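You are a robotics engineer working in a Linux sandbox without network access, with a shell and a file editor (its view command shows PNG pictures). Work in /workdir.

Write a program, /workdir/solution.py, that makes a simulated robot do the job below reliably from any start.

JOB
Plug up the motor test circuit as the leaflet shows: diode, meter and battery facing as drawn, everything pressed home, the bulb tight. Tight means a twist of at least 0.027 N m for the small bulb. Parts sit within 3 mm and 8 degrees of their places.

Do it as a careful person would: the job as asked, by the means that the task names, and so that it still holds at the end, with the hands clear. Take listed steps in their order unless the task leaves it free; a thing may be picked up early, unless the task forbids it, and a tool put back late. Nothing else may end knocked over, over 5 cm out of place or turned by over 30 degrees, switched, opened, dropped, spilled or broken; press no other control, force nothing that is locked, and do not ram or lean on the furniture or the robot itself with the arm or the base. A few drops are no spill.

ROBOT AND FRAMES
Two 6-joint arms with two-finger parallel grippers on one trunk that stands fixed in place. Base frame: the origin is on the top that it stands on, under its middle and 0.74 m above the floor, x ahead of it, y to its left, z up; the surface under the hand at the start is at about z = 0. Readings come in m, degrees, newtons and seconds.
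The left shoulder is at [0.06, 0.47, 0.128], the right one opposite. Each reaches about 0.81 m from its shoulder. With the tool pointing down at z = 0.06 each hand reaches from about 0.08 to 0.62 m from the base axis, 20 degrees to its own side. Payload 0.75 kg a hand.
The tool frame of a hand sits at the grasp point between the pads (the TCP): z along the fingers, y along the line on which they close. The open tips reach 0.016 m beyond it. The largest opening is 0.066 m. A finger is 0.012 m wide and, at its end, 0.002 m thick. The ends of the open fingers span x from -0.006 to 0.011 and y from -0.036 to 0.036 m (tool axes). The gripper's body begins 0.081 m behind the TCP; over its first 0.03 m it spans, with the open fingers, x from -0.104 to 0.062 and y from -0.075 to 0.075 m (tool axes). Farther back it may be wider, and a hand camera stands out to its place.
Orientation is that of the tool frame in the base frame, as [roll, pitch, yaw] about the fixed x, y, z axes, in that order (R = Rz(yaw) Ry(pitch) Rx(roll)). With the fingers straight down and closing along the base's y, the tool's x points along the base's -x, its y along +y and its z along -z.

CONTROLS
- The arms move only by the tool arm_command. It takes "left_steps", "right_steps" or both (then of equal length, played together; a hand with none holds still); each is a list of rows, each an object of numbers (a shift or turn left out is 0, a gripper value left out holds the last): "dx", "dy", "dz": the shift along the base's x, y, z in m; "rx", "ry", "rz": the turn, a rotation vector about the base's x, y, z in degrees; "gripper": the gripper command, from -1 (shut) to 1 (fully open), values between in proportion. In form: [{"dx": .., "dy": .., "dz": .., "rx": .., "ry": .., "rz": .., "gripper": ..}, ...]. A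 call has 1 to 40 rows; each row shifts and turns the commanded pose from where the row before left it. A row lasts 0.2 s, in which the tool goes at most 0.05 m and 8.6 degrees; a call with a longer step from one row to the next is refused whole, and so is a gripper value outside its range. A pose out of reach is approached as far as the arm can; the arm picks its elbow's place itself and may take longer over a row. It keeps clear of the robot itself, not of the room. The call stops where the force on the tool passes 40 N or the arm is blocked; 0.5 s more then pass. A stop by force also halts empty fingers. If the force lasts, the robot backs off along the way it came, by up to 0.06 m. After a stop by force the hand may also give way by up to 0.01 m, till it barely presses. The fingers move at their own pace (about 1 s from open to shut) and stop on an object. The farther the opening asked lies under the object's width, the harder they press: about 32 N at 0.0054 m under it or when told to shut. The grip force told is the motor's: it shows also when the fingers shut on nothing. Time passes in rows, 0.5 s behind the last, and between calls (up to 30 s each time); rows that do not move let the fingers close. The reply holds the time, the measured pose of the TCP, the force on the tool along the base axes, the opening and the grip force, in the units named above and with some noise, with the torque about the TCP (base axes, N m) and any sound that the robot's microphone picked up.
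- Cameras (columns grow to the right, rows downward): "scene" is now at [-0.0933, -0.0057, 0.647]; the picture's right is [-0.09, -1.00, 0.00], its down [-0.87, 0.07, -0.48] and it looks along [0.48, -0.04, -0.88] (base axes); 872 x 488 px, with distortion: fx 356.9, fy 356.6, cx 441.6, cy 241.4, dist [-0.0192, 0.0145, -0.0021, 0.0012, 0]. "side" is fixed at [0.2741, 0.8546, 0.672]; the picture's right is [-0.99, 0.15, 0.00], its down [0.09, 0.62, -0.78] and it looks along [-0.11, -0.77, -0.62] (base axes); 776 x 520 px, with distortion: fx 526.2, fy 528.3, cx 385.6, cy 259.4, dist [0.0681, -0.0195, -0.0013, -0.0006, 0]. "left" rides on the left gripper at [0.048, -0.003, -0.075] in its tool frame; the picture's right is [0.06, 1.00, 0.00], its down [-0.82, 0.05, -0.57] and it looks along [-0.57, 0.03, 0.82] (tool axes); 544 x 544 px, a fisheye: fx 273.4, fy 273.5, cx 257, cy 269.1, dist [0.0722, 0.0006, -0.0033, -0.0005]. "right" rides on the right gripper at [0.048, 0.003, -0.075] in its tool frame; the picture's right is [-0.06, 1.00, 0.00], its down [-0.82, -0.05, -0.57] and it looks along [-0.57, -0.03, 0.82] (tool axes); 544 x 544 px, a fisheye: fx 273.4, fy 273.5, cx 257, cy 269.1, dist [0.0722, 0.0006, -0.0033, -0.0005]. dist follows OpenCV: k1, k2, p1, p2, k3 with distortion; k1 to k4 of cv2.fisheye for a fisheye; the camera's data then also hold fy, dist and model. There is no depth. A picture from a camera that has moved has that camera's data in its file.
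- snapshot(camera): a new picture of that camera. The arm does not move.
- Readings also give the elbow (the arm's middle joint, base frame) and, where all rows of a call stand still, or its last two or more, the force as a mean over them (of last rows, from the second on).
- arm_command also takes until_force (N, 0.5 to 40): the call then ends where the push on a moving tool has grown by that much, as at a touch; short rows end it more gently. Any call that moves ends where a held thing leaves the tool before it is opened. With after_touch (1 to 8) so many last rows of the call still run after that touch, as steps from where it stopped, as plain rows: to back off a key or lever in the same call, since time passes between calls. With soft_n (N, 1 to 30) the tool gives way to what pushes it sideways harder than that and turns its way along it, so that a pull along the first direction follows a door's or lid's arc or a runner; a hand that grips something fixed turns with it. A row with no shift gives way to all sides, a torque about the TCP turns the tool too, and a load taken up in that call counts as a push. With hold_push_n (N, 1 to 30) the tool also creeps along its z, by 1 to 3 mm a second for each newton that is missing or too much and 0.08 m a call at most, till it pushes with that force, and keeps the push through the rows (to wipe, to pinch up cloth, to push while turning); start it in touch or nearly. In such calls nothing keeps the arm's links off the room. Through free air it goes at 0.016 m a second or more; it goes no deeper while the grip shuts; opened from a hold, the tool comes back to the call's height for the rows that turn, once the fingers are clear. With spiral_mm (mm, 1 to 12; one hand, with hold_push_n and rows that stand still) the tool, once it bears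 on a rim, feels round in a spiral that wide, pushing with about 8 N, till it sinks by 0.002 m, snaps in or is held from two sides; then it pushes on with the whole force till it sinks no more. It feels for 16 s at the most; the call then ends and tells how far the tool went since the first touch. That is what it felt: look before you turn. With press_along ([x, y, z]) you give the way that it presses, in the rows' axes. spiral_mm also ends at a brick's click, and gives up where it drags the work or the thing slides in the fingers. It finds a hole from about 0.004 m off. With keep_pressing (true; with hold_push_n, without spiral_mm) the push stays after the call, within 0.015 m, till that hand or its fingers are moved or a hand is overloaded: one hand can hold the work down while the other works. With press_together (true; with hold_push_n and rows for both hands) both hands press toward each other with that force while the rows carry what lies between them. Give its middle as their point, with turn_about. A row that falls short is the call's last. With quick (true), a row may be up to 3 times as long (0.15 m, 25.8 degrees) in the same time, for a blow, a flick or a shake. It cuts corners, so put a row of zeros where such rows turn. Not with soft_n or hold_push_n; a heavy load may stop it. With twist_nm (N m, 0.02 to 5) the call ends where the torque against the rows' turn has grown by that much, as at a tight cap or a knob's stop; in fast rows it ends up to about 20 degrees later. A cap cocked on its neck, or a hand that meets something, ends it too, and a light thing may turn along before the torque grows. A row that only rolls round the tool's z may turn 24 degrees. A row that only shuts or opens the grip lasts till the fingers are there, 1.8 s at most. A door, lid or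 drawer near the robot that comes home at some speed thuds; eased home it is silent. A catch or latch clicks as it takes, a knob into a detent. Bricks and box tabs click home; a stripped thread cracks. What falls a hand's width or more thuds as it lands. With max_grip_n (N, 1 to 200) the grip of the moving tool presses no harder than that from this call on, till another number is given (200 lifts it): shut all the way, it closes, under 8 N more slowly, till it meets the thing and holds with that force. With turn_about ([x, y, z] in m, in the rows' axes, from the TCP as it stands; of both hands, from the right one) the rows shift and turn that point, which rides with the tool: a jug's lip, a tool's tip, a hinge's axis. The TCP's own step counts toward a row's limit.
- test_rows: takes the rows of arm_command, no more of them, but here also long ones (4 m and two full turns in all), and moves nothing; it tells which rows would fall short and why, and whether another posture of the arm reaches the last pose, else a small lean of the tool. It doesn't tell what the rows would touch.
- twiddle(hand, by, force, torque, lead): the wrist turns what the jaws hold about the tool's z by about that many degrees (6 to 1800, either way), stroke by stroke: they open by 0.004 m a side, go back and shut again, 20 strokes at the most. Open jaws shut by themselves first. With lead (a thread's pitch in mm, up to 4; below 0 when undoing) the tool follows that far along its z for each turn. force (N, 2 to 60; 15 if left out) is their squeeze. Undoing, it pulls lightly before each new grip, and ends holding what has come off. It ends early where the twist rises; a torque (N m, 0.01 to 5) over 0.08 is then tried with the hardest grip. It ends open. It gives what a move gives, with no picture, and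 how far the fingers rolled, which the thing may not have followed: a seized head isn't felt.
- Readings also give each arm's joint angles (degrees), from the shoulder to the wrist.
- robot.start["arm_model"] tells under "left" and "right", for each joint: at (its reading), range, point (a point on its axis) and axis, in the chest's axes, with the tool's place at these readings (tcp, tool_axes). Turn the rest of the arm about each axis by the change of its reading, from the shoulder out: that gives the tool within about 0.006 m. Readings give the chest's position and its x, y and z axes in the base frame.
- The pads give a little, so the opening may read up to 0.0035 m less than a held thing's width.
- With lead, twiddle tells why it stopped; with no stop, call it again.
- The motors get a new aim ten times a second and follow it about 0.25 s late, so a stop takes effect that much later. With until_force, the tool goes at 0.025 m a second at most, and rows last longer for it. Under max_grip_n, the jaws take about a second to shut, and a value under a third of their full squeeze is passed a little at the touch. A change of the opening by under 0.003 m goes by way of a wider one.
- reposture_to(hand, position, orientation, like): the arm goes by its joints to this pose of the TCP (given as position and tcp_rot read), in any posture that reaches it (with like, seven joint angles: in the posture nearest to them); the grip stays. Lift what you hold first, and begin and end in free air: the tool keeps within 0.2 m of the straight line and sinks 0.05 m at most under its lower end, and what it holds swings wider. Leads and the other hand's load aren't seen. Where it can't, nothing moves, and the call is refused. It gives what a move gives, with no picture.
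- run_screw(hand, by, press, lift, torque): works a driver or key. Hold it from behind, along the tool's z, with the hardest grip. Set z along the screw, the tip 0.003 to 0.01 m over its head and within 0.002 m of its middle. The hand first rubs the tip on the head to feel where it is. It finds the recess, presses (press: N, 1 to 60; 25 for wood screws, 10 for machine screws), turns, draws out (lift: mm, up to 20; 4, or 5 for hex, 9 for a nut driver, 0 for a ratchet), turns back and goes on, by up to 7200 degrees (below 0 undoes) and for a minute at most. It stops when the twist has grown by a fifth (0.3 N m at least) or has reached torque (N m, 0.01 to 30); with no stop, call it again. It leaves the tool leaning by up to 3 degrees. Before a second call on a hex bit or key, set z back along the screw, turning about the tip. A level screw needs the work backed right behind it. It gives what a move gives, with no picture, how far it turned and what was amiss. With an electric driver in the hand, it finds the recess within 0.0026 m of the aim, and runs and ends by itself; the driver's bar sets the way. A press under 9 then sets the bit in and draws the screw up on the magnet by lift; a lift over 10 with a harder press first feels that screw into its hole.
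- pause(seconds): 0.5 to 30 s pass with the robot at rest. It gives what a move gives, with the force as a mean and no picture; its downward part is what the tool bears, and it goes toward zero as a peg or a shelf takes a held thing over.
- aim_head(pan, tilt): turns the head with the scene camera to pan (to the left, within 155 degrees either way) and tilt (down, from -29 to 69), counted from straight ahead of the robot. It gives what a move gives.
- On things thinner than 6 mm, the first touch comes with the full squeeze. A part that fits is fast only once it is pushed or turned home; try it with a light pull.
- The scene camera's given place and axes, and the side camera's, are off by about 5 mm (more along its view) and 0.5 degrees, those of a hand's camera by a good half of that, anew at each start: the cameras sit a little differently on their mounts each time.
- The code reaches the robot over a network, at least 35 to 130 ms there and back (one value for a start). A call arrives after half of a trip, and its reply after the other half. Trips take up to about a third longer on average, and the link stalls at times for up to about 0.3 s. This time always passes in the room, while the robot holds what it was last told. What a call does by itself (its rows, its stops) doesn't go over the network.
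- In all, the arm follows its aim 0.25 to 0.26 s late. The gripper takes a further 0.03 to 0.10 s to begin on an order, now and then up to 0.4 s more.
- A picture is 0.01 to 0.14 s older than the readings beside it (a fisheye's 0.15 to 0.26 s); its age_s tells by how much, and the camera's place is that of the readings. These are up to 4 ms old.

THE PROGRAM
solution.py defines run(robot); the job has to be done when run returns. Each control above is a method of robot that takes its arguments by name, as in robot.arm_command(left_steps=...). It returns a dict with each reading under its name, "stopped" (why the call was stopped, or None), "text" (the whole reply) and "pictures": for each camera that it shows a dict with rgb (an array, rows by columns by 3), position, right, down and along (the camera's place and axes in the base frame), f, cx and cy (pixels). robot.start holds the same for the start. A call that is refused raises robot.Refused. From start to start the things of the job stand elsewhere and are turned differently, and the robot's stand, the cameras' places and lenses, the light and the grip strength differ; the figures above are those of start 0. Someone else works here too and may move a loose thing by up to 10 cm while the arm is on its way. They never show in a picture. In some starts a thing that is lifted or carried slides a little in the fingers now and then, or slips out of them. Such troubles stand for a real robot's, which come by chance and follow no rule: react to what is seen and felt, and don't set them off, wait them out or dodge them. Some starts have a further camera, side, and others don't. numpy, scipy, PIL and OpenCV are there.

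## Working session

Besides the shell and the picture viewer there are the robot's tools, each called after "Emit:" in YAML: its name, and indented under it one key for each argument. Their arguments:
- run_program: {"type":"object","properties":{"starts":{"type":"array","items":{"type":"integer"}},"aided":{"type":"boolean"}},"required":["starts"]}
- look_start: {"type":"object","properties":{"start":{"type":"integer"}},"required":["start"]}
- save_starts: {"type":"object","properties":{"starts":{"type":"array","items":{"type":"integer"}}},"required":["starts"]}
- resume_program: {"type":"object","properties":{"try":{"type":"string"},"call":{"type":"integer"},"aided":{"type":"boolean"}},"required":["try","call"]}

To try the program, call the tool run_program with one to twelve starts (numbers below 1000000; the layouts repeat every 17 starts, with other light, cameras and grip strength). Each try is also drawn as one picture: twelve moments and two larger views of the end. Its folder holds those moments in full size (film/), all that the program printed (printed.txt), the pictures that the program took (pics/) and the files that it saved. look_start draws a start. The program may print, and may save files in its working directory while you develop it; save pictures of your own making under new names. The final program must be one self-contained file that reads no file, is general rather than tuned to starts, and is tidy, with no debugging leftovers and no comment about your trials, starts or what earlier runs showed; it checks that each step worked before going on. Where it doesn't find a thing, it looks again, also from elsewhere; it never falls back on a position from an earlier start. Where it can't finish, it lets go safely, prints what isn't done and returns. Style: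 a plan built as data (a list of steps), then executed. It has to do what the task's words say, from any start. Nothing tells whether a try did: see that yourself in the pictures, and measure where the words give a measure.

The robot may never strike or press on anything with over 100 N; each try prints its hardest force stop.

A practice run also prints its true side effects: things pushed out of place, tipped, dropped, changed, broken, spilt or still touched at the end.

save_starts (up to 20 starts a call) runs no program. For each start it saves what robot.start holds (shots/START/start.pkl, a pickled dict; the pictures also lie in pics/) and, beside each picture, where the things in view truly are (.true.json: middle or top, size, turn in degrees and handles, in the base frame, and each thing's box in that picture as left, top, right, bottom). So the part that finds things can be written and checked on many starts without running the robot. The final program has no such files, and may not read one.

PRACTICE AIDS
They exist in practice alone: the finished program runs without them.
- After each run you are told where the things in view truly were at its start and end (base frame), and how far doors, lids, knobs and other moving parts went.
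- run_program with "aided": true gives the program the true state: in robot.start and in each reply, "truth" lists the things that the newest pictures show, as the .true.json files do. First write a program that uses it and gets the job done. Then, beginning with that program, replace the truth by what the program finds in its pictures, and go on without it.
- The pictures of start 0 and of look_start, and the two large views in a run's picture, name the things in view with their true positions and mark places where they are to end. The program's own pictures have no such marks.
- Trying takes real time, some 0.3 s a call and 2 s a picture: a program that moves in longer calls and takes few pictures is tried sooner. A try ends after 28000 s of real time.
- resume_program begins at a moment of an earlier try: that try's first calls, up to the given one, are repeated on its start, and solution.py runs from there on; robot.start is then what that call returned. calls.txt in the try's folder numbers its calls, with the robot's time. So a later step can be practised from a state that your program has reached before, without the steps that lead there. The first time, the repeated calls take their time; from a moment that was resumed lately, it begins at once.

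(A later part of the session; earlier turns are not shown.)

```bash
cd /workdir/dev; cat src/70_grasp.py src/80_job.py
```

```text
# ---------------------------------------------------------------- grasps and routes

PAD = lattice(np.arange(-8, 18.1, 1.0), [0], np.arange(-10, 15.6, 1.5)) * MM
PAD_DEPTH = -np.max((PAD + 0.2 * MM * Y) @ FINGERS[1].normals[:6].T - FINGERS[1].levels[:6], 1, initial=-1,
                    where=np.abs(FINGERS[1].normals[:6, 1]) < 0.5)
PAD, PAD_DEPTH = PAD[PAD_DEPTH > 0], PAD_DEPTH[PAD_DEPTH > 0]
PASS_COST = 2.0
PASS_GAPE = 5 * MM


@dataclass(eq=False)
class Grasp:
    """The tool's pose in the part's frame, the width held, the middle of the contact and a cost."""
    tool: np.ndarray
    width: float
    contact: np.ndarray
    cost: float = 0.0


@dataclass(eq=False)
class Hold:
    """An arm's grasp on a part in a given pose, and how far each finger opens from the part there."""
    arm: Arm
    grasp: Grasp
    place: np.ndarray
    gape: float = PASS_GAPE
    cost: float = 0.0

    @property
    def tool(self):
        return self.place @ self.grasp.tool

    @property
    def opening(self):
        return min(self.grasp.width + 2 * self.gape, WIDEST)


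def piece_grasps(kind, piece, closing):
    """The grasps that close on one piece of a part along one direction."""
    solid = Body(piece)
    width = np.ptp(solid.corners @ closing)
    sideways = np.sum(np.abs(solid.normals @ closing) > 0.99) and np.ptp(solid.corners[:, 0]) > 20 * MM
    offsets = lattice([-5, 0, 5] if sideways else [0], [0], [-7.5, -5, -2.5, 0, 3]) * MM - (TIP - 6 * MM * Z)
    facing = pose(axes_from(-Z if abs(closing[2]) < 0.5 else Y, closing), solid.middle)
    tools = products(facing, about(Y, np.arange(24) * 15 * DEG), about(Z, [0, np.pi]), shift(offsets))
    touching = np.maximum(*[solid.gaps(apply(tools, PAD + side * (width / 2 - 0.4 * MM) * Y)) for side in (-1, 1)]) < 0
    others = [Body(other).cloud[::3] for other in kind.body.pieces if other is not piece and np.ptp(other.rings[..., 2]) > MM]
    gaps = np.ones(len(tools))
    for opening in (width, width + 2 * PASS_GAPE) if others else ():
        gaps = np.minimum(gaps, finger_solid(opening).gaps(apply(inverse(tools), np.vstack(others))).min(1))
    grasps = []
    for tool, touches, gap in zip(tools, touching, gaps):
        if touches.any() and PAD_DEPTH[touches].max() > 3 * MM and gap > 1.4 * MM:
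            middle = PAD[touches].mean(0)
            spread = np.linalg.norm(PAD[touches] - middle, axis=1).mean()
            cost = 2 * max(1 - PAD_DEPTH[touches].max() / (7 * MM), 0) + max(1 - spread / (5.5 * MM), 0) \
                + np.linalg.norm(apply(tool, middle) - kind.core) / (30 * MM) + 0.5 * max(1 - gap / (4 * MM), 0)
            grasps.append(Grasp(tool, width, apply(tool, middle), cost))
    return grasps


@cache
def grasps_of(kind):
    closings = [X, Y] if kind.symmetry in (1, 2) else list(about(Z, np.arange(6) * 30 * DEG)[:, :3, 0])
    stout = [p for p in kind.body.pieces if np.ptp(p.rings, axis=(0, 1)).min() > 8 * MM and len(p.rings[0]) != 14]
    return [grasp for piece in stout for closing in closings for grasp in piece_grasps(kind, piece, closing)]


def tightness(gaps, least, ample):
    """A cost that is nil for ample gaps, grows as they narrow and is infinite under the least."""
    return np.where(gaps < least, np.inf, 2.5 * np.clip((ample - gaps) / (ample - least), 0, 1) ** 2)


def bench_holds(arms, grasps, places, obstacles, most_lean=50 * DEG):
    """The holds, cheapest first, with which a part can be taken from or left at one of the places."""
    obstacles = obstacles.near(places[0][:3, 3], 0.25)
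    close = obstacles.near(places[0][:3, 3], 0.1)
    holds = []
    for place in places:
        tools = place @ np.array([grasp.tool for grasp in grasps])
        leans = np.arccos(np.clip(-tools[:, 2, 2], -1, 1))
        strains = [np.max([arm.strain(t) for t in (tools, shift(0.06 * Z) @ tools, tools @ shift(-0.05 * Z))], 0) for arm in arms]
        for i in np.flatnonzero((leans < most_lean) & np.isfinite(strains).any(0)):
            grasp, tool = grasps[i], tools[i]
            cost = tightness(close.gaps(apply(tool, FINGERS[1].corners)).min(), -20 * MM, 0) \
                + tightness(obstacles.gaps(apply(tool, PALM.cloud[::3])).min(), 5 * MM, 20 * MM)
            gapes = np.array([0, 2.5, 4, 6.5]) * MM
            gaps = np.minimum.accumulate([close.gaps(apply(tool, finger_cloud(grasp.width + 2 * g))).min() for g in gapes])
            costs = tightness(gaps[1:], 1.2 * MM, 5 * MM) + [1.0, 0.3, 0]
            cost += costs.min() + 1.2 * (leans[i] / (45 * DEG)) ** 2
            holds += [Hold(arm, grasp, place, gapes[1 + costs.argmin()], cost + strain[i])
                      for arm, strain in zip(arms, strains) if np.isfinite(cost + strain[i])]
    return sorted(holds, key=lambda hold: hold.cost + hold.grasp.cost)


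def passing_costs(grasp, others):
    """How tight it is for a hand with this grasp and a hand with each of the others on the same part."""
    relative = inverse(grasp.tool) @ np.array([other.tool for other in others])
    widths = np.array([other.width for other in others])
    gaps = np.where(relative[:, 2, 2] < np.cos(55 * DEG), 1.0, -1.0)
    for width in set(widths):
        for extra, points in ((0, 9), (2 * PASS_GAPE, 2), (0, 2)):
            these = (widths == width) & (gaps > 2 * MM)
            for own, other, matrices in ((grasp.width, width, relative[these]), (width, grasp.width, inverse(relative[these]))):
                cloud = np.vstack([finger_cloud(other + extra)[::points], PALM.cloud[::3 * points]])
                found = hand_solid(own + extra).gaps(apply(matrices, cloud))
                found[:, -len(PALM.cloud[::3 * points]):] -= 4 * MM
                gaps[these] = np.minimum(gaps[these], found.min(1, initial=1))
    return tightness(gaps, 2 * MM, 7 * MM)


MEETINGS = products(shift(lattice([-0.06, -0.01], [0], [0.19, 0.25])), about(Z, np.arange(-2, 3) * 18 * DEG),
                    about(X, np.arange(-2, 3) * 18 * DEG), about(Y, np.arange(24) * 15 * DEG))


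def meeting(giver, held, taker, taken, skyline):
    """The cost and the part's pose of the best place for passing it from one grasp to the other."""
    left, right = (held, taken) if giver.hand == "left" else (taken, held)
    across = right.tool[:3, 2] - left.tool[:3, 2]
    frame = pose(axes_from(across, left.tool[:3, 2] + 0.01 * left.tool[:3, 0]), held.contact) @ about(X, np.pi / 2)
    places = MEETINGS @ inverse(frame)
    costs = np.zeros(len(places))
    for arm, grasp in ((giver, held), (taker, taken)):
        tools = places @ grasp.tool
        costs += np.maximum(arm.strain(tools), arm.strain(tools @ shift(-0.07 * Z)))
        costs += 0.25 * (1 + tools[:, 2, 2]) + 0.04 * np.abs(arm.joints_for(tools)[:, 3:]).sum(1)
    for i in np.argsort(costs)[:40]:
        tools = [places[i] @ grasp.tool @ shift(-back * Z) for grasp in (held, taken) for back in (0, 0.07)]
        if np.isfinite(costs[i]) and skyline.gaps(apply(np.array(tools), hand_cloud(WIDEST)[::4])).min() > 15 * MM:
            return costs[i], places[i]
    return np.inf, None


def cheapest_route(kind, arms, starts, ends, skyline):
    """Holds that take a part from one of the starts to one of the ends, passing it twice at the most.

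    The first is the start and the last the end; those between are where the other hand takes over.
    """
    def worth(hold):
        return hold.cost + hold.grasp.cost

    def other(arm):
        return arms[arm is arms[0]]

    def completed(chains):
        """Finds meeting places for the most promising chains: cost, start, grasps taken over and end."""
        for cost, start, grasps, end in sorted(chains, key=lambda chain: chain[0])[:14]:
            route = [start]
            for grasp in grasps:
                more, place = meeting(route[-1].arm, route[-1].grasp, other(route[-1].arm), grasp, skyline)
                route.append(Hold(other(route[-1].arm), grasp, place))
                cost += more
            yield cost, route + [end]

    routes = [(np.inf, None)]
    routes += [(worth(a) + b.cost, [a, b]) for a in starts for b in ends if a.arm is b.arm and a.grasp is b.grasp]
    for passes in (1, 2):
        chains = []
        for arm in arms:
            firsts = [a for a in starts if a.arm is arm]
            lasts = [b for b in ends if (b.arm is arm) == (passes == 2)]
            if not (firsts and lasts) or worth(firsts[0]) + worth(lasts[0]) + passes * (PASS_COST + 0.5) > min(r[0] for r in routes):
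                continue
            if passes == 1:
                for a in varied(firsts, 24):
                    costs = passing_costs(a.grasp, [b.grasp for b in lasts[:150]]) + [worth(b) for b in lasts[:150]]
                    chains += [(worth(a) + PASS_COST + costs[i], a, [lasts[i].grasp], lasts[i]) for i in np.argsort(costs)[:2]]
            else:
                middles = sorted(grasps_of(kind), key=lambda grasp: grasp.cost)[:600]
                firsts, lasts = varied(firsts, 6), varied(lasts, 6)
                tight = {hold: passing_costs(hold.grasp, middles) for hold in firsts + lasts}
                for a, b in itertools.product(firsts, lasts):
                    costs = tight[a] + tight[b] + [grasp.cost for grasp in middles]
                    chains.append((worth(a) + worth(b) + 2 * PASS_COST + costs.min(), a, [middles[costs.argmin()], b.grasp], b))
        routes += completed([chain for chain in chains if np.isfinite(chain[0])])
    return min(routes, key=lambda route: route[0])


def varied(holds, count):
    """The cheapest of the holds, with those that are much like a cheaper one set back."""
    costs = [hold.cost + hold.grasp.cost + 0.25 * sum(angle(hold.grasp.tool, h.grasp.tool) < 20 * DEG for h in holds[:i])
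             for i, hold in enumerate(holds[:100])]
    return [holds[i] for i in np.argsort(costs)[:count]]


# ---------------------------------------------------------------- handling

# For a left hand: the tool's place in mm, and its turns about x, y and z in degrees.
CALIBRATION_VIEWS = [(20, 80, 160, 0, 0, 0), (-20, 70, 130, 0, 0, -80), (0, 50, 130, 0, 0, -150),
                     (-30, 40, 150, -50, 0, -90), (-20, 110, 140, 10, -25, -30), (30, 110, 140, 0, 25, 0)]
SURVEY_VIEWS = [(80, 250, 170, 0, 0, 0), (80, 400, 170, 0, 0, 0), (-80, 360, 170, 0, 0, 0), (-100, 180, 170, 0, 0, 0)]


def mirrored_view(arm, x, y, z, roll, pitch, yaw):
    return shift(np.array([x, -arm.side * y, z]) * MM) @ about(X, -arm.side * roll * DEG) @ about(Y, pitch * DEG) \
        @ about(Z, -arm.side * yaw * DEG) @ DOWN


def firmness(frame, shifts, turns):
    """The firmness of a belief with these spreads, in mm and degrees, along the axes of a frame."""
    axes = np.kron(np.eye(2), frame[:3, :3])
    return axes @ np.diag(1 / np.r_[np.multiply(shifts, MM), np.multiply(turns, DEG)] ** 2) @ axes.T


def believable(fit):
    return fit.score > 40 and fit.share > 0.4


def squared_up(kind, place):
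    """The same pose, but for a round part with its x axis level."""
    return place if kind.symmetry else place @ about(Z, np.arctan2(-place[2, 0], place[2, 1]))


class Worker:
    """Finds, picks up, passes and sets down parts."""

    def __init__(self, robot):
        self.rig = Rig(robot)
        self.arms = self.rig.arms
        self.space = None

    @property
    def holder(self):
        return next((arm for arm in self.arms if arm.load), None)

    def scene_view(self, pan, tilt):
        self.rig.call("aim_head", pan=pan, tilt=tilt)
        picture = self.rig.robot.snapshot(camera="scene")["pictures"]["scene"]
        return View(picture, given_camera(picture), [200] * 3)

    def calibrate(self):
        """Finds the board and calibrates both arms on it."""
        for arm in self.arms:
            self.rig.follow(arm, [arm.joints_for(parking(arm))])
        for pan, tilt in ((0, 62), (20, 55), (-20, 55), (0, 45)):
            bench = find_board(self.scene_view(pan, tilt))
            if bench is not None:
                break
        else:
            raise Setback("the board is not to be seen")
        self.space = Space(self.rig, inverse(bench))
        calibrations = [Calibration(arm, inverse(bench)) for arm in self.arms]
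        self.survey = []
        for arm, calibration in zip(self.arms, calibrations):
            views = []
            for spec in CALIBRATION_VIEWS:
                if np.isfinite(arm.strain(mirrored_view(arm, *spec))):
                    self.space.travel(arm, mirrored_view(arm, *spec))
                    view, points, pixels = registered(roughly_registered(self.rig.look(arm)), (8 * MM, 4 * MM, 1.5 * MM), 30 * WOBBLE)
                    if len(points) >= 6:
                        calibration.add(arm.q, view, points, pixels)
                        views.append(view)
            if len(views) < 3:
                raise Setback(f"the {arm.hand} camera does not make out the board")
            arm.white = np.median(np.vstack([board_white(view) for view in views]), 0)
            for view in views:
                view.white = np.float32(arm.white)
            calibration.add(None, placed(views[0], arm.eye), *spot_fingertips(arm, views))
            for spec in SURVEY_VIEWS:
                if np.isfinite(arm.strain(mirrored_view(arm, *spec))):
                    self.space.travel(arm, mirrored_view(arm, *spec))
                    view, points, pixels = registered(self.rig.look(arm), (5 * MM, 1.5 * MM), 6 * WOBBLE)
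                    if len(points) >= 4:
                        calibration.add(arm.q, view, points, pixels)
                    views.append(view)
            self.survey += views
            self.space.park(arm)

    def close_views(self, point):
        """Two close views of a point, by the arm that is best placed for it."""
        (cost, tools), arm = min(((self.space.viewpoints(arm, point), arm) for arm in self.arms), key=lambda o: o[0][0])
        if not np.isfinite(cost):
            raise Setback("no camera can be brought near")
        self.rig.grip(arm, WIDEST)
        views = []
        for tool in tools:
            self.space.travel(arm, tool)
            views.append(self.rig.look(arm))
        return views

    def measure(self, part):
        """Looks closely at a loose part and sets its pose; gives the views."""
        views = self.close_views(part.core)
        fit = search_pose(part.kind, views, part.core)[0]
        if not believable(fit):
            raise Setback(f"the {part.kind.name} is not where it was")
        part.place = squared_up(part.kind, fit.place)
        return views

    def refit(self, kind, views, place, firm):
        patches = [Patch(view, apply(place, kind.core), kind.reach) for view in views]
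        return fit_edges(kind, patches, place, belief=(place, firm))

    def shut_on(self, arm, grasp, part):
        """Shuts the fingers on a part whose pose is known, and takes it as the load if it is between them."""
        self.rig.grip(arm, 0, part.kind.squeeze)
        if not grasp.width - 4.5 * MM < arm.opening < grasp.width + 2.5 * MM:
            raise Setback(f"the fingers missed the {part.kind.name}")
        place = inverse(arm.tool) @ part.place
        across = place[:3, :3] @ grasp.tool[:3, 1]
        contact = apply(place, grasp.contact)
        arm.load = Part(part.kind, shift(contact * [1, 0, 1]) @ pose(turn(np.cross(across, Y))) @ shift(-contact) @ place)
        arm.grasp = grasp

    def pick(self, part, hold, views):
        arm, rig = hold.arm, self.rig
        self.space.travel(arm, hold.tool @ shift(-45 * MM * Z))
        rig.grip(arm, hold.opening)
        for view in views:
            view.slack = 1.2 * MM
        view = rig.look(arm)
        view.slack = 0.2 * MM
        fit = self.refit(part.kind, views + [view], part.place, firmness(np.eye(4), (3, 3, 0.7), (1, 1, 3)))
        if not believable(fit) or distance(fit.place, part.place) > 7 * MM:
            raise Setback(f"the {part.kind.name} has moved")
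        part.place = hold.place = fit.place
        rig.approach(arm, hold.tool, hold.tool[:3, 2])
        self.shut_on(arm, hold.grasp, part)
        self.space.loose.remove(part)
        rig.glide(arm, shift(45 * MM * Z) @ arm.tool, 10 * MM)

    def measure_load(self, arm, views):
        """The pose of the part in this hand, from views of which the first is the hand's own."""
        kind = arm.load.kind
        tool = views[0].camera @ inverse(arm.eye)
        fit = self.refit(kind, views, tool @ arm.load.place, firmness(tool, (3, 1, 3), (2, 8, 2)))
        if not believable(fit):
            raise Setback(f"the {kind.name} is not in the hand as it was")
        return fit.place

    def pass_over(self, giver, hold):
        taker, rig = hold.arm, self.rig
        self.space.travel(giver, hold.place @ inverse(giver.load.place))
        self.space.travel(taker, giver.tool @ giver.load.place @ hold.grasp.tool @ shift(-55 * MM * Z))
        rig.grip(taker, hold.opening)
        own, other = rig.look(giver), rig.look(taker)
        own.slack, other.slack = 0.2 * MM, 2.5 * MM
        giver.load.place = inverse(giver.tool) @ self.measure_load(giver, [own, other])
        for back in (25 * MM, 0):
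            own.slack, other.slack = 2.0 * MM, 0.2 * MM
            place = giver.tool @ giver.load.place
            fit = self.refit(giver.load.kind, [own, other], place, firmness(place, (2.5, 2.5, 2.5), (1, 1, 1)))
            if not believable(fit):
                raise Setback(f"the {taker.hand} camera does not see the {giver.load.kind.name}")
            goal = fit.place @ hold.grasp.tool
            rig.approach(taker, goal, goal[:3, 2], (back,) if back else (10 * MM, 3 * MM, 0))
            if back:
                other = rig.look(taker)
        self.shut_on(taker, hold.grasp, Part(giver.load.kind, fit.place))
        giver.load = None
        rig.grip(giver, giver.grasp.width + 2 * PASS_GAPE)
        rig.glide(giver, giver.tool @ shift(-65 * MM * Z))
```

```bash
cd /workdir/dev; cat trace.py t1.py sheet.py dbg.py evplan.py build.py; for k in 0 1 2; do echo == $k; cut -c1-220 ../runs/010_start$k/trace.txt | wc -l; done
```

```text
"""Dev instrumentation: logs calls and fits of a built solution module."""
import os;os.environ['OPENBLAS_NUM_THREADS']='1'
import time,pickle,functools,traceback,sys
import numpy as np,cv2
cv2.setNumThreads(1)
np.set_printoptions(suppress=True,linewidth=220,precision=1)
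S={'t':0,'n':0,'img':0,'robot':None,'truth':{}}
def log(*a):
    with open('trace.txt','a') as f:print('%3d %5.1f'%(S['n'],S['t']),*a,file=f)
def slim(m,v):
    import copy;w=copy.copy(v);w.rgb=cv2.imencode('.png',v.rgb)[1];return w
def draw(m,kind,place,view,n=260):
    c=m.apply(place,kind.body.middle);p=m.Patch(view,c,kind.body.radius-8e-3);im=(255*np.clip(p.light**.4545*.85,0,1)**.75).astype(np.uint8);f=n/im.shape[0];im=cv2.resize(im,(n,n),interpolation=cv2.INTER_CUBIC)
    o=m.Outline(kind.body,place,p,np.zeros(2),4)
    if len(o.points):
        for (u,v),r in zip((o.start+.5)*f-.5,o.rim):
            if 0<=u<n-1 and 0<=v<n-1:im[int(round(v)),int(round(u))]=(255,0,255) if r else(0,255,255)
    return im
def err(m,a,b,frame=None):
    R=np.eye(3) if frame is None else frame[:3,:3].T
    return '%s %s'%(R@(a-b)[:3,3]*1000,np.degrees(R@m.turn_vector(a@m.inverse(b))))
def show(m,tag,kind,place,views,text=''):
    S['img']+=1;ims=[draw(m,kind,place,v) for v in views];cv2.putText(ims[0],'%d %s %s'%(S['img'],tag,text),(2,12),0,.42,(255,0,0))
    os.makedirs('f',exist_ok=True);cv2.imwrite('f/%03d.jpg'%S['img'],np.hstack(ims)[:,:,::-1]);return S['img']
def install(m):
    def wrap(owner,name):
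        def deco(g):
            f=getattr(owner,name);setattr(owner,name,functools.wraps(f)(lambda *a,**k:g(f,*a,**k)))
        return deco
    @wrap(m.Rig,'call')
    def _(f,self,control,**k):
        r=f(self,control,**k);S['t']=r['time'];S['n']+=1;S['reply']=r
        with open('calls.pkl','ab') as g:pickle.dump((control,k,{a:b for a,b in r.items() if a not in('pictures','text','arm_model')}),g)
        extra=[l for l in r['text'].split('\n') if not l.startswith(('left_','right_','time','chest','head','truth')) and 'allow a turn' not in l and l.strip()]
        if extra or r['stopped']:log('   !',control,r['stopped'],[e[:260] for e in extra])
        return r
    @wrap(m.Rig,'look')
    def _(f,self,arm):
        v=f(self,arm);S['n']+=1;return v
    @wrap(m.Rig,'follow')
    def _(f,self,arm,c):
        f(self,arm,c);log('  follow',arm.hand,len(c),'q',np.degrees(arm.q).round(),'err',err(m,arm.tool,arm.tool_at(c[-1])))
    @wrap(m.Rig,'glide')
    def _(f,self,arm,g,*a,**k):
        d=m.distance(arm.tool,g);f(self,arm,g,*a,**k);log('  glide',arm.hand,'%.0f'%(d*1000),'err',err(m,arm.tool,g),'dq',np.round(np.degrees(arm.q-arm.joints_for(g)),2).tolist())
    @wrap(m.Rig,'press')
    def _(f,self,arm,g,F,*a,**k):
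        r=f(self,arm,g,F,*a,**k);log('  press',arm.hand,F,'z %.1f'%(arm.tool[2,3]*1000),'err',err(m,arm.tool,g),'F',arm.force,'open %.1f'%(arm.opening*1000));return r
    @wrap(m.Rig,'grip')
    def _(f,self,arm,o,*a,**k):
        T={x:x.tool for x in self.arms};f(self,arm,o,*a,**k);log('  grip',arm.hand,'%.1f -> %.1f'%(o*1000,arm.opening*1000),arm.squeeze,'moved',*[(x.tool-T[x])[:3,3]*1000 for x in self.arms])
    def keep(name,o):
        os.makedirs('d',exist_ok=True);pickle.dump(o,open('d/%03d_%s.pkl'%(S['img'],name),'wb'))
    @wrap(m,'search_pose')
    def _(f,kind,views,point,*a,**k):
        t=time.process_time();r=f(kind,views,point,*a,**k);b=r[0];i=show(m,'search',kind,b.place,views,'%d %.2f'%(b.score,b.share))
        log(' search #%d'%i,kind.name,'at',m.apply(b.place,kind.core)*1000,'tilt %.0f'%np.degrees(np.arccos(np.clip(b.place[2,2],-1,1))),'score',[int(max(x.score,-999)) for x in r[:4]],'share %.2f'%b.share,'cpu %.1f'%(time.process_time()-t))
        keep('search',(kind.name,[slim(m,v) for v in views],point,b.place));return r
    @wrap(m.Worker,'refit')
    def _(f,self,kind,views,place,firm,*a,**k):
        b=f(self,kind,views,place,firm,*a,**k);i=show(m,'refit',kind,b.place,views,'%d %.2f'%(max(b.score,-999),b.share))
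        log(' refit #%d'%i,kind.name,'moved',err(m,b.place@m.shift(kind.core),place@m.shift(kind.core)),'score %.0f share %.2f len %.0f'%(b.score,b.share,b.length))
        keep('refit',(kind.name,[slim(m,v) for v in views],place,firm,b.place));return b
    @wrap(m,'cheapest_route')
    def _(f,kind,arms,a,b,*x,**k):
        c,route=f(kind,arms,a,b,*x,**k)
        log(' route',kind.name,len(a),len(b),'cost %.1f'%c,' '.join('%s/w%d/l%d/c%.1f+%.1f/g%.1f'%(h.arm.hand[0],h.grasp.width*1000+.5,np.degrees(np.arccos(-h.tool[2,2]*.99999)),h.grasp.cost,h.cost,h.gape*1000) for h in route or []));return c,route
    @wrap(m,'registered')
    def _(f,view,*a,**k):
        r=f(view,*a,**k);c=r[1].mean(0) if len(r[1]) else np.zeros(3);log('  registered',len(r[1]),(m.apply(r[0].camera@m.inverse(view.camera),c)-c)*1000);return r
    old=m.Setback.__init__
    def init(self,*a):old(self,*a);log('SETBACK',*a)
    m.Setback.__init__=init
import sys; sys.path.insert(0,'/workdir/dev')
import importlib.util
sp=importlib.util.spec_from_file_location('trace_dev','/workdir/dev/trace.py');tr=importlib.util.module_from_spec(sp);sp.loader.exec_module(tr)
import sol;from sol import *
import pickle,traceback,time
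tr.install(sol);log=tr.log
from sol import *
KIND={'link plug':LINK,'diode plug':DIODE,'resistor plug':RESISTOR,'fuse plug':FUSE,'current meter':METER,'bulb holder':HOLDER,'speed control':CONTROL,'motor plug':MOTOR,'battery plug':BATTERY,'small bulb':BULB,'control knob':KNOB,'test propeller':PROPELLER}
FITS=pickle.load(open('/workdir/data/fits.pkl','rb'));NAME={k.name:k for k in KIND.values()}
SEAT=[(LINK,0,3),(LINK,1,0),(LINK,1,3),(LINK,2,2),(DIODE,0,2),(RESISTOR,1,2),(METER,0,0),(HOLDER,1,1),(CONTROL,2,3),(FUSE,2,1),(MOTOR,0,1),(BATTERY,2,0)]
def layout(robot):
    p=robot.start['left_position']
    return min(range(17),key=lambda k:np.linalg.norm(np.subtract(pickle.load(open(f'/workdir/shots/{k}/start.pkl','rb'))['left_position'],p)))
def put(w,hold,off):
    arm,rig,sp=hold.arm,w.rig,w.space;kind=arm.load.kind;goal=hold.place;watcher=rig.other(arm)
    sp.travel(arm,shift(0.04*Z)@goal@inverse(arm.load.place))
    busy=joined([hand_solid(arm.opening).at(T) for T in(arm.tool,shift(-.02*Z)@arm.tool,shift(-.04*Z)@arm.tool)]+[LIMB.at(arm.base@arm.links(arm.q+arm.offsets)[1])])
    T=sp.watchpoint(watcher,goal[:3,3]+.015*Z,busy)
    if T is not None:rig.grip(watcher,WIDEST);sp.travel(watcher,T)
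    else:log('no watchpoint')
    for h in(0.018,None):
        views=[registered(rig.look(a),(3*MM,1.5*MM),3*WOBBLE)[0] for a in([arm,watcher] if T is not None else[arm])]
        views[0].slack=.15*MM;views[-1].slack=.3*MM;tool=views[0].camera@inverse(arm.eye)
        own=w.measure_load(arm,views[:1]);place=w.measure_load(arm,views);tip=shift(-.0138*Z)
        log(' own-two at tips',tr.err(sol,own@tip,place@tip),' two vs goal',tr.err(sol,place@tip,goal))
        arm.load.place=inverse(tool)@own;bias=arm.tool@inverse(tool);target=bias@shift(off)@goal@inverse(arm.load.place)
        if h is None:break
        rig.approach(arm,target,-Z,(h+.008,h+.003,h))
    F=0;height=lambda:(arm.tool-target)[2,3]
    rig.glide(arm,shift(.015*Z)@target)
    r=rig.call('arm_command',**{arm.hand+'_steps':[{'dx':0}]},hold_push_n=14,spiral_mm=3,press_along=[0,0,-1]);arm.aim=arm.q
    log(' spiral off',off*1000,tr.err(sol,arm.tool,target),arm.force)
    rig.call('pause',seconds=1);log(' after',tr.err(sol,arm.tool,target),arm.force)
    if T is not None:
        v=registered(rig.look(watcher),(3*MM,1.5*MM),3*WOBBLE)[0];tr.show(sol,'pressed',kind,goal,[v])
    rig.relax(arm)
    if height()>.008:
        log('MISSED');rig.glide(arm,shift(.03*Z)@target);return False
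    arm.load=None;rig.grip(arm,hold.opening);rig.glide(arm,arm.tool@shift(-.045*Z))
    views=[registered(rig.look(a),(3*MM,1.5*MM),3*WOBBLE)[0] for a in([arm,watcher] if T is not None else[arm])]
    w.refit(kind,views,goal,firmness(goal,(1,1,3),(3,3,1)));sp.seated.append(Part(kind,goal))
    if T is not None:rig.glide(watcher,shift(.03*Z)@watcher.tool@shift(-.04*Z))
    return True
def run(robot):
    t0=time.time();k=layout(robot);w=Worker(robot)
    try:
        w.calibrate();sp=w.space;sp.loose=[Part(NAME[f['name']],f['place']) for f in FITS if f['k']==k]
        for n,(kind,i,j) in enumerate(TODO(k)):
            log('=====',kind.name,'cpu %.0f wall %.0f'%(time.process_time(),time.time()-t0));goal=shift(SOCKETS[i,j])@about(Z,np.pi/2 if kind is DIODE else -np.pi/2);goals=goal@about(Z,np.arange(kind.symmetry)*np.pi)
            p=min([p for p in sp.loose if p.kind is kind],key=lambda p:abs(p.core[1]+goal[1,3]*3));views=w.measure(p);G=grasps_of(kind)
            c,route=sol.cheapest_route(kind,w.arms,bench_holds(w.arms,G,[p.place],sp.obstacles([p])),bench_holds(w.arms,G,goals,sp.obstacles([p])),sp.skyline())
            if route is None:continue
            w.pick(p,route[0],views)
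            for hold in route[1:-1]:w.pass_over(w.holder,hold)
            if not put(w,route[-1],OFF[n]) and not put(w,route[-1],0*Z):break
    except Exception:log(traceback.format_exc());print(traceback.format_exc()[-600:])
    print('cpu',time.process_time(),'wall',time.time()-t0)
TODO=lambda k:[SEAT[i] for i in {0:[3,4,6,8],1:[4,6,11,5],2:[1,9,10,7]}[k]]
OFF=np.array([[0,0,0],[1.5,0,0],[0,2,0],[-1.8,1.8,0]])*MM
import sys,glob,cv2,numpy as np
# sheet.py RUN first last [width]
fs=[f for f in sorted(glob.glob(f'/workdir/runs/{sys.argv[1]}/f/*.jpg')) if int(sys.argv[2])<=int(f[-7:-4])<=int(sys.argv[3])]
W=1560;rows=[[]]
for f in fs:
    im=cv2.imread(f)
    if sum(i.shape[1] for i in rows[-1])+im.shape[1]>W:rows.append([])
    rows[-1].append(im)
cv2.imwrite('/workdir/v/a.png',np.vstack([np.pad(np.hstack(r),((0,0),(0,W-sum(i.shape[1] for i in r)),(0,0))) for r in rows]))
from ds import *
class R:pass
def setup(k):
    st=pickle.load(open(f'/workdir/shots/{k}/start.pkl','rb'));O=pickle.load(open(f'/workdir/data/s{k}.pkl','rb'))[0]['O']
    r=R();r.start=st;rig=Rig(r);stand=shift([-O[0,3],-O[1,3],0])
    for a in rig.arms:a.base=stand;a.q=a.aim=a.joints_for(parking(a))
    return rig,Space(rig,stand)
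if __name__=='__main__':
  for k in(0,1):
    rig,sp=setup(k)
    for arm in rig.arms:
      for (i,j) in((0,0),(0,3),(1,1),(2,0),(2,3)):
        for yaw in(0,90):
            T=shift(SOCKETS[i,j]+.06*Z)@about(Z,arm.side*yaw*DEG)@DOWN
            if not np.isfinite(arm.strain(T)):continue
            q=arm.joints_for(T);busy=joined([hand_solid(.03).at(shift(-d*Z)@T) for d in(0,.02,.04)]+[LIMB.at(arm.base@arm.links(q)[1])]);t=time.process_time()
            w=rig.other(arm);W=sp.watchpoint(w,SOCKETS[i,j]+.015*Z,busy)
            print(k,arm.hand,i,j,yaw,None if W is None else((W@w.eye)[:3,3]-SOCKETS[i,j],W[:3,2],W[:3,0]),'%.2f'%(time.process_time()-t))
from ds import *
from multiprocessing import Pool
FITS=pickle.load(open('/workdir/data/fits.pkl','rb'))
NAME={k.name:k for k in KIND.values()}
SEAT=[(LINK,0,3),(LINK,1,0),(LINK,1,3),(LINK,2,2),(DIODE,0,2),(RESISTOR,1,2),(METER,0,0),(HOLDER,1,1),(CONTROL,2,3),(FUSE,2,1),(MOTOR,0,1),(BATTERY,2,0)]
class R:pass
def one(k):
    st=pickle.load(open(f'/workdir/shots/{k}/start.pkl','rb'));O=pickle.load(open(f'/workdir/data/s{k}.pkl','rb'))[0]['O']
    r=R();r.start=st;rig=Rig(r);stand=shift([-O[0,3],-O[1,3],0])
    for a in rig.arms:a.base=stand
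    sp=Space(rig,stand);sp.loose=[Part(NAME[f['name']],f['place']) for f in FITS if f['k']==k];out=[]
    for kind,i,j in SEAT:
        goal=shift(SOCKETS[i,j])@about(Z,np.pi/2 if kind is DIODE else -np.pi/2)
        P=[p for p in sp.loose if p.kind is kind]
        if P:
            p=min(P,key=lambda p:abs(p.core[1]+goal[1,3]*3));t0=time.process_time();G=grasps_of(kind);t1=time.process_time()
            a=bench_holds(rig.arms,G,[p.place],sp.obstacles([p]));b=bench_holds(rig.arms,G,goal@about(Z,np.arange(kind.symmetry)*np.pi),sp.obstacles([p]));t2=time.process_time()
            c,route=cheapest_route(kind,rig.arms,a,b,sp.skyline());t3=time.process_time()
            s='%2d %-13s G%4d a%3d b%3d tilt%4d cost %.1f t %.1f %.1f %.1f '%(k,kind.name,len(G),len(a),len(b),np.degrees(np.arccos(p.place[2,2])),c,t1-t0,t2-t1,t3-t2)
            if route:s+=' '.join('%s/w%d/l%d/c%.1f+%.1f'%(h.arm.hand[0],h.grasp.width*1000+.5,np.degrees(np.arccos(-h.tool[2,2]*.99999)),h.grasp.cost,h.cost) for h in route)
            out.append(s);sp.loose.remove(p)
        sp.seated.append(Part(kind,goal))
    return out
if __name__=='__main__':
    for o in Pool(2).imap(one,eval(sys.argv[1])):print('\n'.join(o))
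import glob,sys
src=''.join(open(f).read() for f in sorted(glob.glob('/workdir/dev/src/*.py'))).rstrip()+'\n'
open('/workdir/dev/sol.py','w').write(src)
if len(sys.argv)>1:open('/workdir/solution.py','w').write(src)
== 0
191
== 1
111
== 2
123
```

```bash
cd /workdir; cut -c1-190 runs/010_start0/trace.txt | sed -n '45,191p'
```

```text
 45  71.5 ===== link cpu 4 wall 91
 46  72.3   grip left 66.0 -> 66.0 0.0 moved [0. 0. 0.] [-0.1 -0.1  0.2]
 47  75.2   follow left 1 q [31. 17. 94. 15. 59. 24.] err [-2.2  1.6 -8.2] [1.3 0.9 0.3]
 49  78.1   follow left 2 q [ 43.  42.  50.  -7. 102.  70.] err [-0.1 -0.3 -2. ] [ 1.   0.1 -0.8]
 50  78.1  search #1 link at [ 90.1 173.2  18.9] tilt 90 score [231, 231, 229, 170] share 0.69 cpu 1.3
 50  78.1  route link 39 952 cost 3.1 l/w32/l15/c0.4+0.3/g6.5 r/w14/l52/c0.1+0.0/g5.0 r/w14/l0/c0.1+0.0/g6.5
 51  84.8   follow left 2 q [ 36.  15. 100.   9.  49. -28.] err [ 0.3 -0.3  4.1] [-1.   2.2 -0.2]
 52  85.8   grip left 45.0 -> 45.0 0.1 moved [-0.2  0.1 -2. ] [-0.1 -0.   0.1]
 53  85.8  refit #2 link moved [ 0.6  0.8 -0.4] [-0.3  0.1 -0.2] score 246 share 0.75 len 166
 54  87.8   glide left 35 err [-0.2  0.4  0.7] [ 0.1  0.2 -0.2] dq [-0.06, -0.02, -0.16, 0.05, 0.44, -0.25]
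 55  89.0   glide left 9 err [-1.  -0.6  0.2] [-0.1 -0.1  0.3] dq [0.18, -0.18, 0.27, -0.08, -0.32, 0.46]
 56  89.8   glide left 4 err [-1.8  0.9 -2. ] [ 0.2  0.4 -0.3] dq [-0.0, 0.1, 0.2, 0.12, 0.18, -0.37]
 57  90.8   grip left 0.0 -> 30.9 32.0 moved [ 0.7  0.7 -0. ] [0. 0. 0.]
 58  92.7   glide left 45 err [ 0.3  0.5 -4.4] [ 0.4  0.5 -0.2] dq [-0.07, 0.67, -0.21, -0.03, 0.2, -0.2]
 59  95.3   follow left 2 q [ 57.   5.  93.  21.  29. -29.] err [ 4.  -4.6 -1.5] [-0.1 -0.1  0.5]
 60  98.7   follow right 1 q [37. 15. 76. 51. 74. 11.] err [  2.1  -1.  -11.6] [-1.   1.  -0.7]
 61  99.9   grip right 24.0 -> 24.6 0.2 moved [ 0.2 -0.2  0.6] [0.3 0.3 0.1]
 63  99.9  refit #3 link moved [ 0.1 -0.   0.2] [-0.3 -0.4  0.2] score 182 share 0.96 len 120
 63  99.9  refit #4 link moved [-1.  -0.4  0.1] [ 0.1 -0.  -0. ] score 186 share 0.97 len 121
 64 101.9   glide right 25 err [-0.2  1.1 -0.8] [ 0.   0.1 -0.2] dq [0.13, 0.04, 0.11, 0.03, -0.32, 0.11]
 65 101.9  refit #5 link moved [-0.8  0.3 -0.1] [0.5 0.2 0.1] score 189 share 0.94 len 132
 66 103.5   glide right 12 err [-0.1  0.2  0.8] [-0.2 -0.1  0.2] dq [0.06, 0.14, -0.47, -0.29, 0.37, 0.23]
 67 104.7   glide right 7 err [1.1 0.7 1.3] [ 0.1 -0.4  0.1] dq [0.0, 0.14, -0.46, -0.14, 0.05, -0.14]
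 68 105.4   glide right 4 err [ 0.1  0.4 -0.9] [-0.   0.1 -0.3] dq [0.07, -0.03, 0.21, -0.01, -0.33, 0.13]
 69 106.4   grip right 0.0 -> 12.9 32.1 moved [-0.5 -0.1 -0. ] [-0.6  1.1  1. ]
 70 107.4   grip left 42.0 -> 41.7 0.1 moved [-0.1  0.2  0.3] [ 0.2 -0.6 -1.1]
 71 109.4   glide left 65 err [ 0.4 -3.1  5.8] [-0.7 -0.3 -0.3] dq [0.09, 0.23, -0.96, 0.34, 0.03, -0.29]
 72 113.4   follow right 3 q [ 63.  29.  73.   2.  78. -30.] err [-2.1 -1.8  2.9] [-0.4  1.5  1.1]
 73 114.6   grip left 66.0 -> 65.7 0.1 moved [-0.5  0.6 -0.9] [-0.1 -0.1 -0.4]
 74 119.4   follow right 4 q [ -8. -27. 104.   0. 101. -10.] err [-0.  -0.4  9.3] [-0.7 -0.6  0.1]
 75 127.2   follow left 2 q [  93.   22.  124. -103.   59. -127.] err [-2.5  5.5  3.2] [1.8 0.3 1.3]
 76 127.2   registered 0 [0. 0. 0.]
 77 127.2   registered 9 [1.2 1.5 0.9]
 77 127.2  refit #6 link moved [-0.1  0.   1.4] [-0.   0.8  0.4] score 178 share 0.99 len 96
 77 127.2  refit #7 link moved [-0.1  0.   1.4] [-0.   0.8  0.4] score 89 share 0.99 len 48
 77 127.2  own-two at tips [ 0. -0.  0.] [-0. -0.  0.]  two vs goal [ -13.6 -464.9  220.1] [ -0.8  -0.5 -89.6]
 79 139.6   glide right 511 err [ -1.8  -4.3 -11.8] [-1.1  1.  -0.2] dq [-0.2, 0.75, 1.09, 0.41, -0.4, -0.16]
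 80 140.7   glide right 8 err [ 1.2  1.8 -0.6] [-0.3 -0.2  0. ] dq [0.1, 0.56, -0.83, -0.31, 0.42, 0.18]
 81 141.5   glide right 3 err [-0.3  1.9 -1.7] [ 0.1 -0.1 -0.1] dq [0.14, 0.3, -0.18, -0.02, -0.27, 0.21]
 82 141.5   registered 3 [0.2 0.4 1.1]
 83 141.5   registered 9 [1.5 1.5 0.8]
 83 141.5  refit #8 link moved [-0.1 -0.2  0.1] [ 2.5  0.3 -0.1] score 183 share 0.99 len 90
 83 141.5  refit #9 link moved [-0.1  0.1 -0.6] [ 0.6  0.5 -0.4] score 185 share 0.95 len 112
 83 141.5  own-two at tips [0.1 0.5 0.8] [ 1.9 -0.2  0.3]  two vs goal [0.3 3.6 2.9] [ 1.   0.4 -0.4]
 84 142.8   glide right 4 err [-1.4 -2.3  2.7] [-0.1  0.3 -0. ] dq [-0.08, -0.51, 0.34, 0.25, 0.44, -0.14]
 85 146.7    ! arm_command stopped in row 1 (right hand): it sank and bears again, or is held from two sides; the commanded pose is now the measured one ['the right tool went since the first
 85 146.7  spiral off [0. 0. 0.] [-0.3  0.5  1.6] [-0.3 -0.1  0.1] [3.4 7.4 4.7]
 86 148.3  after [-0.3  0.4  1.7] [-0.3 -0.1  0.1] [2.8 6.2 4.5]
 87 148.3   registered 11 [1.4 1.4 0.6]
 88 149.8   grip right 27.0 -> 26.7 0.0 moved [0.5 1.3 0.5] [-0.3  0.4 -0.1]
 89 151.4   glide right 45 err [ 0.4 -0.3 -6.5] [-0.8  0.3 -0.1] dq [-0.01, 0.89, -0.23, -0.12, 0.19, 0.11]
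 90 151.4   registered 7 [-0.3 -0.1 -0.5]
 91 151.4   registered 10 [1.3 1.3 0.6]
 91 151.4  refit #11 link moved [-0.4  0.4  1.2] [-1.9 -0.4 -0.1] score 278 share 0.88 len 171
 92 153.6   glide left 56 err [ 0.7 -1.2  3.6] [-0.6 -0.  -0.2] dq [-0.16, -0.41, -0.05, -0.43, -0.09, 0.19]
 92 153.6 ===== diode cpu 9 wall 217
 93 155.0   grip right 66.0 -> 65.7 0.0 moved [-0.3  0.9  0.5] [-0.2  0.2  1.4]
 94 159.0   follow right 4 q [ 18.  16.  94. -22.  78. -68.] err [ 0.1  3.2 11.2] [1.9 0.3 0.6]
 96 161.9   follow right 3 q [ -10.   14.   98.   19.   72. -107.] err [-1.7 -0.5 -1.8] [ 0.3  0.9 -0.4]
 97 161.9  search #12 diode at [ 127.  -457.    10.9] tilt 180 score [263, 262, 259, 259] share 0.85 cpu 1.4
 97 161.9  route diode 161 285 cost 3.4 r/w36/l15/c0.1+0.1/g6.5 l/w20/l66/c0.1+0.0/g5.0 l/w20/l15/c0.1+0.2/g6.5
 98 167.8   follow right 2 q [  2.   6. 116.  -2.  44.  -1.] err [-0.3 -1.3  0.8] [-1.8  1.2 -0.1]
 99 168.8   grip right 49.0 -> 48.9 0.1 moved [-0.1 -0.   0.1] [-0.6 -0.  -0.7]
100 168.8  refit #13 diode moved [-0.8 -0.1  0.4] [-0.2 -0.6 -0.2] score 263 share 0.88 len 154
101 170.8   glide right 33 err [-1.3  0.8 -1.5] [ 0.5 -0.   0. ] dq [-0.12, -0.02, 0.42, 0.82, -0.44, -0.68]
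102 172.0   glide right 7 err [-3.5 -0.5 -2.5] [0.  0.6 0. ] dq [-0.09, 0.03, 0.43, 0.11, 0.18, -0.18]
103 172.8   glide right 5 err [-0.1 -0.3  0.4] [-0.  0. -0.] dq [-0.03, -0.05, -0.03, -0.04, 0.1, -0.0]
104 173.9   grip right 0.0 -> 34.8 32.1 moved [ 0.  -0.2  0.4] [ 1.1 -0.1 -0.4]
105 175.9   glide right 45 err [ 0.9  0.4 -1.1] [-0.2  0.1 -0.1] dq [0.17, 0.3, -0.19, -0.34, -0.02, 0.48]
106 181.3   follow right 4 q [ 42.  24. 100. 108.  81.  44.] err [ 6.   0.7 -0.3] [-3.  -0.2 -0.4]
107 186.7   follow left 2 q [ 84.  -9. 115. -73.  33. -21.] err [-1.3 -1.8 -3.5] [2.  1.3 0.6]
108 188.1   grip left 30.0 -> 29.7 0.0 moved [1.1 0.2 1.2] [-0.1  0.  -0.4]
110 188.1  refit #14 diode moved [ 0.5 -0.9 -0.5] [-1.7 -1.2 -0.7] score 218 share 0.88 len 173
110 188.1  refit #15 diode moved [1.2 1.  1.1] [ 0.5  0.3 -0.2] score 239 share 0.86 len 183
111 190.1   glide left 28 err [-1.3 -1.3  1.5] [-0.7  0.2 -0.3] dq [0.04, -0.09, 0.06, -0.9, -0.44, 1.26]
112 190.1  refit #16 diode moved [0.8 1.7 0.6] [0.4 0.3 0.1] score 244 share 0.87 len 182
113 191.8   glide left 15 err [-1.5  0.1 -5. ] [ 0.1 -0.1 -0.1] dq [0.21, 0.25, 0.71, -1.53, 0.06, 1.7]
114 192.9   glide left 8 err [ 0.5  1.3 -0.6] [ 0.1 -0.1  0. ] dq [-0.09, -0.14, 0.27, -0.21, -0.02, 0.12]
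115 193.7   glide left 4 err [ 0.3 -1.3  1.3] [ 0.1 -0.   0. ] dq [0.03, 0.17, -0.51, 0.77, 0.11, -0.93]
116 194.9   grip left 0.0 -> 18.9 32.1 moved [ 1.6  0.2 -1.8] [ 1.6 -0.6  0.9]
117 196.7   grip right 46.0 -> 45.9 0.0 moved [ 0.1 -0.2  0.2] [-0.1 -0.1 -0.2]
118 198.7   glide right 65 err [-1.2  1.2  0.3] [0.3 0.4 0.6] dq [0.23, 0.37, -0.34, 0.17, 0.51, 0.29]
119 206.3   follow left 3 q [ 54.  48.  43.  10.  77. 142.] err [-0.8  1.9 -9.4] [1.5 2.9 0. ]
120 207.3   grip right 66.0 -> 66.0 0.1 moved [-0.1  0.1  0.2] [-0.3 -0.  -0.6]
121 212.4   follow left 2 q [ -9. -24.  99.  -0. 103. -10.] err [ 1.9 -0.2 22.1] [-1.3  2.3 -0.5]
122 216.8   follow right 2 q [ 41.   8. 130. 115.  31. 131.] err [-0.  -2.9  3.3] [-1.5 -0.8  0.2]
123 216.8   registered 0 [-0. -0.  0.]
124 216.8   registered 13 [ 0.7 -1.8 -1.1]
124 216.8  refit #17 diode moved [ 1.4  0.3 -2.3] [-0.6  2.4  0.2] score 304 share 0.99 len 156
124 216.8  refit #18 diode moved [ 1.2  0.3 -2.2] [-1.   2.2  0.2] score 147 share 0.87 len 103
124 216.8  own-two at tips [ 0.1  0.2 -0.2] [0.4 0.3 0. ]  two vs goal [-109.6  537.7  229.4] [  6.8 -10.3 -89.6]
126 230.6   glide left 589 err [ -0.8   3.5 -11.7] [ 2.3  1.  -0.1] dq [0.05, 2.03, -1.91, -0.59, 2.35, 0.3]
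127 231.8   glide left 8 err [ 0.5 -2.1 -7.1] [0.1 0.4 0.1] dq [0.01, 1.15, -0.84, 0.22, -0.02, 0.14]
128 232.5   glide left 5 err [ 0.1  0.  -0.6] [ 0.2 -0.1 -0.2] dq [0.04, 0.18, -0.24, -0.15, 0.19, -0.17]
129 232.5   registered 7 [ 0.9  1.5 -1.5]
130 232.5   registered 7 [ 0.4 -1.5 -1.3]
130 232.5  refit #19 diode moved [-0.   0.6 -0.9] [ 1.2 -0.  -0. ] score 284 share 0.99 len 155
130 232.5  refit #20 diode moved [0.3 0.1 0.8] [ 2.6 -1.1 -0.4] score 250 share 0.97 len 150
130 232.5  own-two at tips [-0.8 -0.1 -1.7] [-1.4  1.   0.4]  two vs goal [3.6 1.5 3.5] [ 2.7 -1.1 -0.6]
131 233.8   glide left 2 err [-1.1  1.  -0.5] [-0.2  0.  -0.2] dq [-0.02, -0.59, 1.23, 0.18, -0.72, -0.33]
132 240.5    ! arm_command stopped in row 1 (left hand): it sank and bears again, or is held from two sides; the commanded pose is now the measured one ['the left tool went since the first t
132 240.5  spiral off [1.5 0.  0. ] [-2.2  1.3 -3.3] [-3.4 -1.7  0.4] [-1.7  0.8  0.9]
133 242.1  after [-2.2  1.3 -3.3] [-3.4 -1.7  0.4] [-0.7  2.2  0.5]
134 242.1   registered 6 [ 0.1 -0.7 -1.1]
135 243.2   grip left 33.0 -> 33.0 0.1 moved [ 0.1  0.  -0. ] [-0.1 -0.8 -0.3]
136 245.0   glide left 45 err [ 0.5  0.3 -7.5] [ 0.7  0.4 -0.2] dq [-0.04, 0.92, -0.35, -0.07, 0.24, -0.21]
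137 245.0   registered 8 [ 0.3  1.9 -1.3]
138 245.0   registered 9 [ 0.1 -0.9 -1.2]
138 245.0  refit #22 diode moved [-0.5 -1.4  1.2] [ 0.9 -0.7 -0.1] score 377 share 0.96 len 206
139 247.3   glide right 61 err [0.4 1.3 3.8] [ 0.1 -0.3 -0.1] dq [0.29, -0.4, -0.36, -0.5, -0.46, 0.77]
139 247.3 ===== meter cpu 13 wall 349
140 248.6   grip left 66.0 -> 66.0 0.1 moved [-0.1  0.8  1.2] [-0.1 -0.2 -0. ]
141 252.0   follow left 2 q [ 46. -25. 135. -12.  76. 137.] err [ 2.  -2.9 25.3] [-2.3 -1.3 -0.9]
143 254.9   follow left 1 q [  1. -29. 142.  15.  73. 145.] err [-1.8  1.8  0.3] [-0.2  0.   0.2]
144 254.9  search #23 meter at [-116.5  394.7   20.5] tilt 41 score [645, 645, 400, 398] share 0.97 cpu 1.4
144 254.9  route meter 165 297 cost 1.6 l/w46/l11/c0.3+0.8/g6.5 l/w46/l30/c0.3+0.5/g6.5
145 264.0   follow left 2 q [ 14. -34. 150.  11.  57. -74.] err [-0.2  1.  -1.3] [ 0.3  1.2 -0. ]
146 265.0   grip left 59.0 -> 58.8 0.0 moved [ 0.   0.  -0.4] [-0.  -0.1  0.1]
147 265.0  refit #24 meter moved [ 0.6  0.1 -0.2] [-0.2 -0.2  0.1] score 641 share 0.98 len 264
148 266.9    ! arm_command None ["left hand out of reach, approached as far as the arm can: row 5 (row 5: the arm would meet the robot's body; short by 0.004 m and 0.0 degrees)"]
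148 266.9 SETBACK the left arm was stopped: out of reach
148 266.9 Traceback (most recent call last):
  File "solution.py", line 53, in run
    w.pick(p,route[0],views)
    ~~~~~~^^^^^^^^^^^^^^^^^^
  File "/workdir/dev/sol.py", line 1604, in pick
    rig.approach(arm, hold.tool, hold.tool[:3, 2])
    ~~~~~~~~~~~~^^^^^^^^^^^^^^^^^^^^^^^^^^^^^^^^^^
  File "/workdir/dev/sol.py", line 989, in approach
    self.glide(arm, shift(-short * way) @ goal, 10 * MM)
    ~~~~~~~~~~^^^^^^^^^^^^^^^^^^^^^^^^^^^^^^^^^^^^^^^^^^
  File "/workdir/dev/trace.py", line 28, in <lambda>
    f=getattr(owner,name);setattr(owner,name,functools.wraps(f)(lambda *a,**k:g(f,*a,**k)))
                                                                              ~^^^^^^^^^^
  File "/workdir/dev/trace.py", line 45, in _
    d=m.distance(arm.tool,g);f(self,arm,g,*a,**k);log('  glide',arm.hand,'%.0f'%(d*1000),'err',err(m,arm.tool,g),'dq',np.round(np.degrees(arm.q-arm.joints_for(g)),2).tolist())
                             ~^^^^^^^^^^^^^^^^^^^
  File "/workdir/dev/sol.py", line 984, in glide
    self.run_along(arm, path)
    ~~~~~~~~~~~~~~^^^^^^^^^^^
  File "/workdir/dev/sol.py", line 964, in run_along
    self.play(arm, rows)
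    ~~~~~~~~~^^^^^^^^^^^
  File "/workdir/dev/sol.py", line 958, in play
    raise Setback(f"the {arm.hand} arm was stopped: {reply['stopped'] or 'out of reach'}")
sol.Setback: the left arm was stopped: out of reach
```

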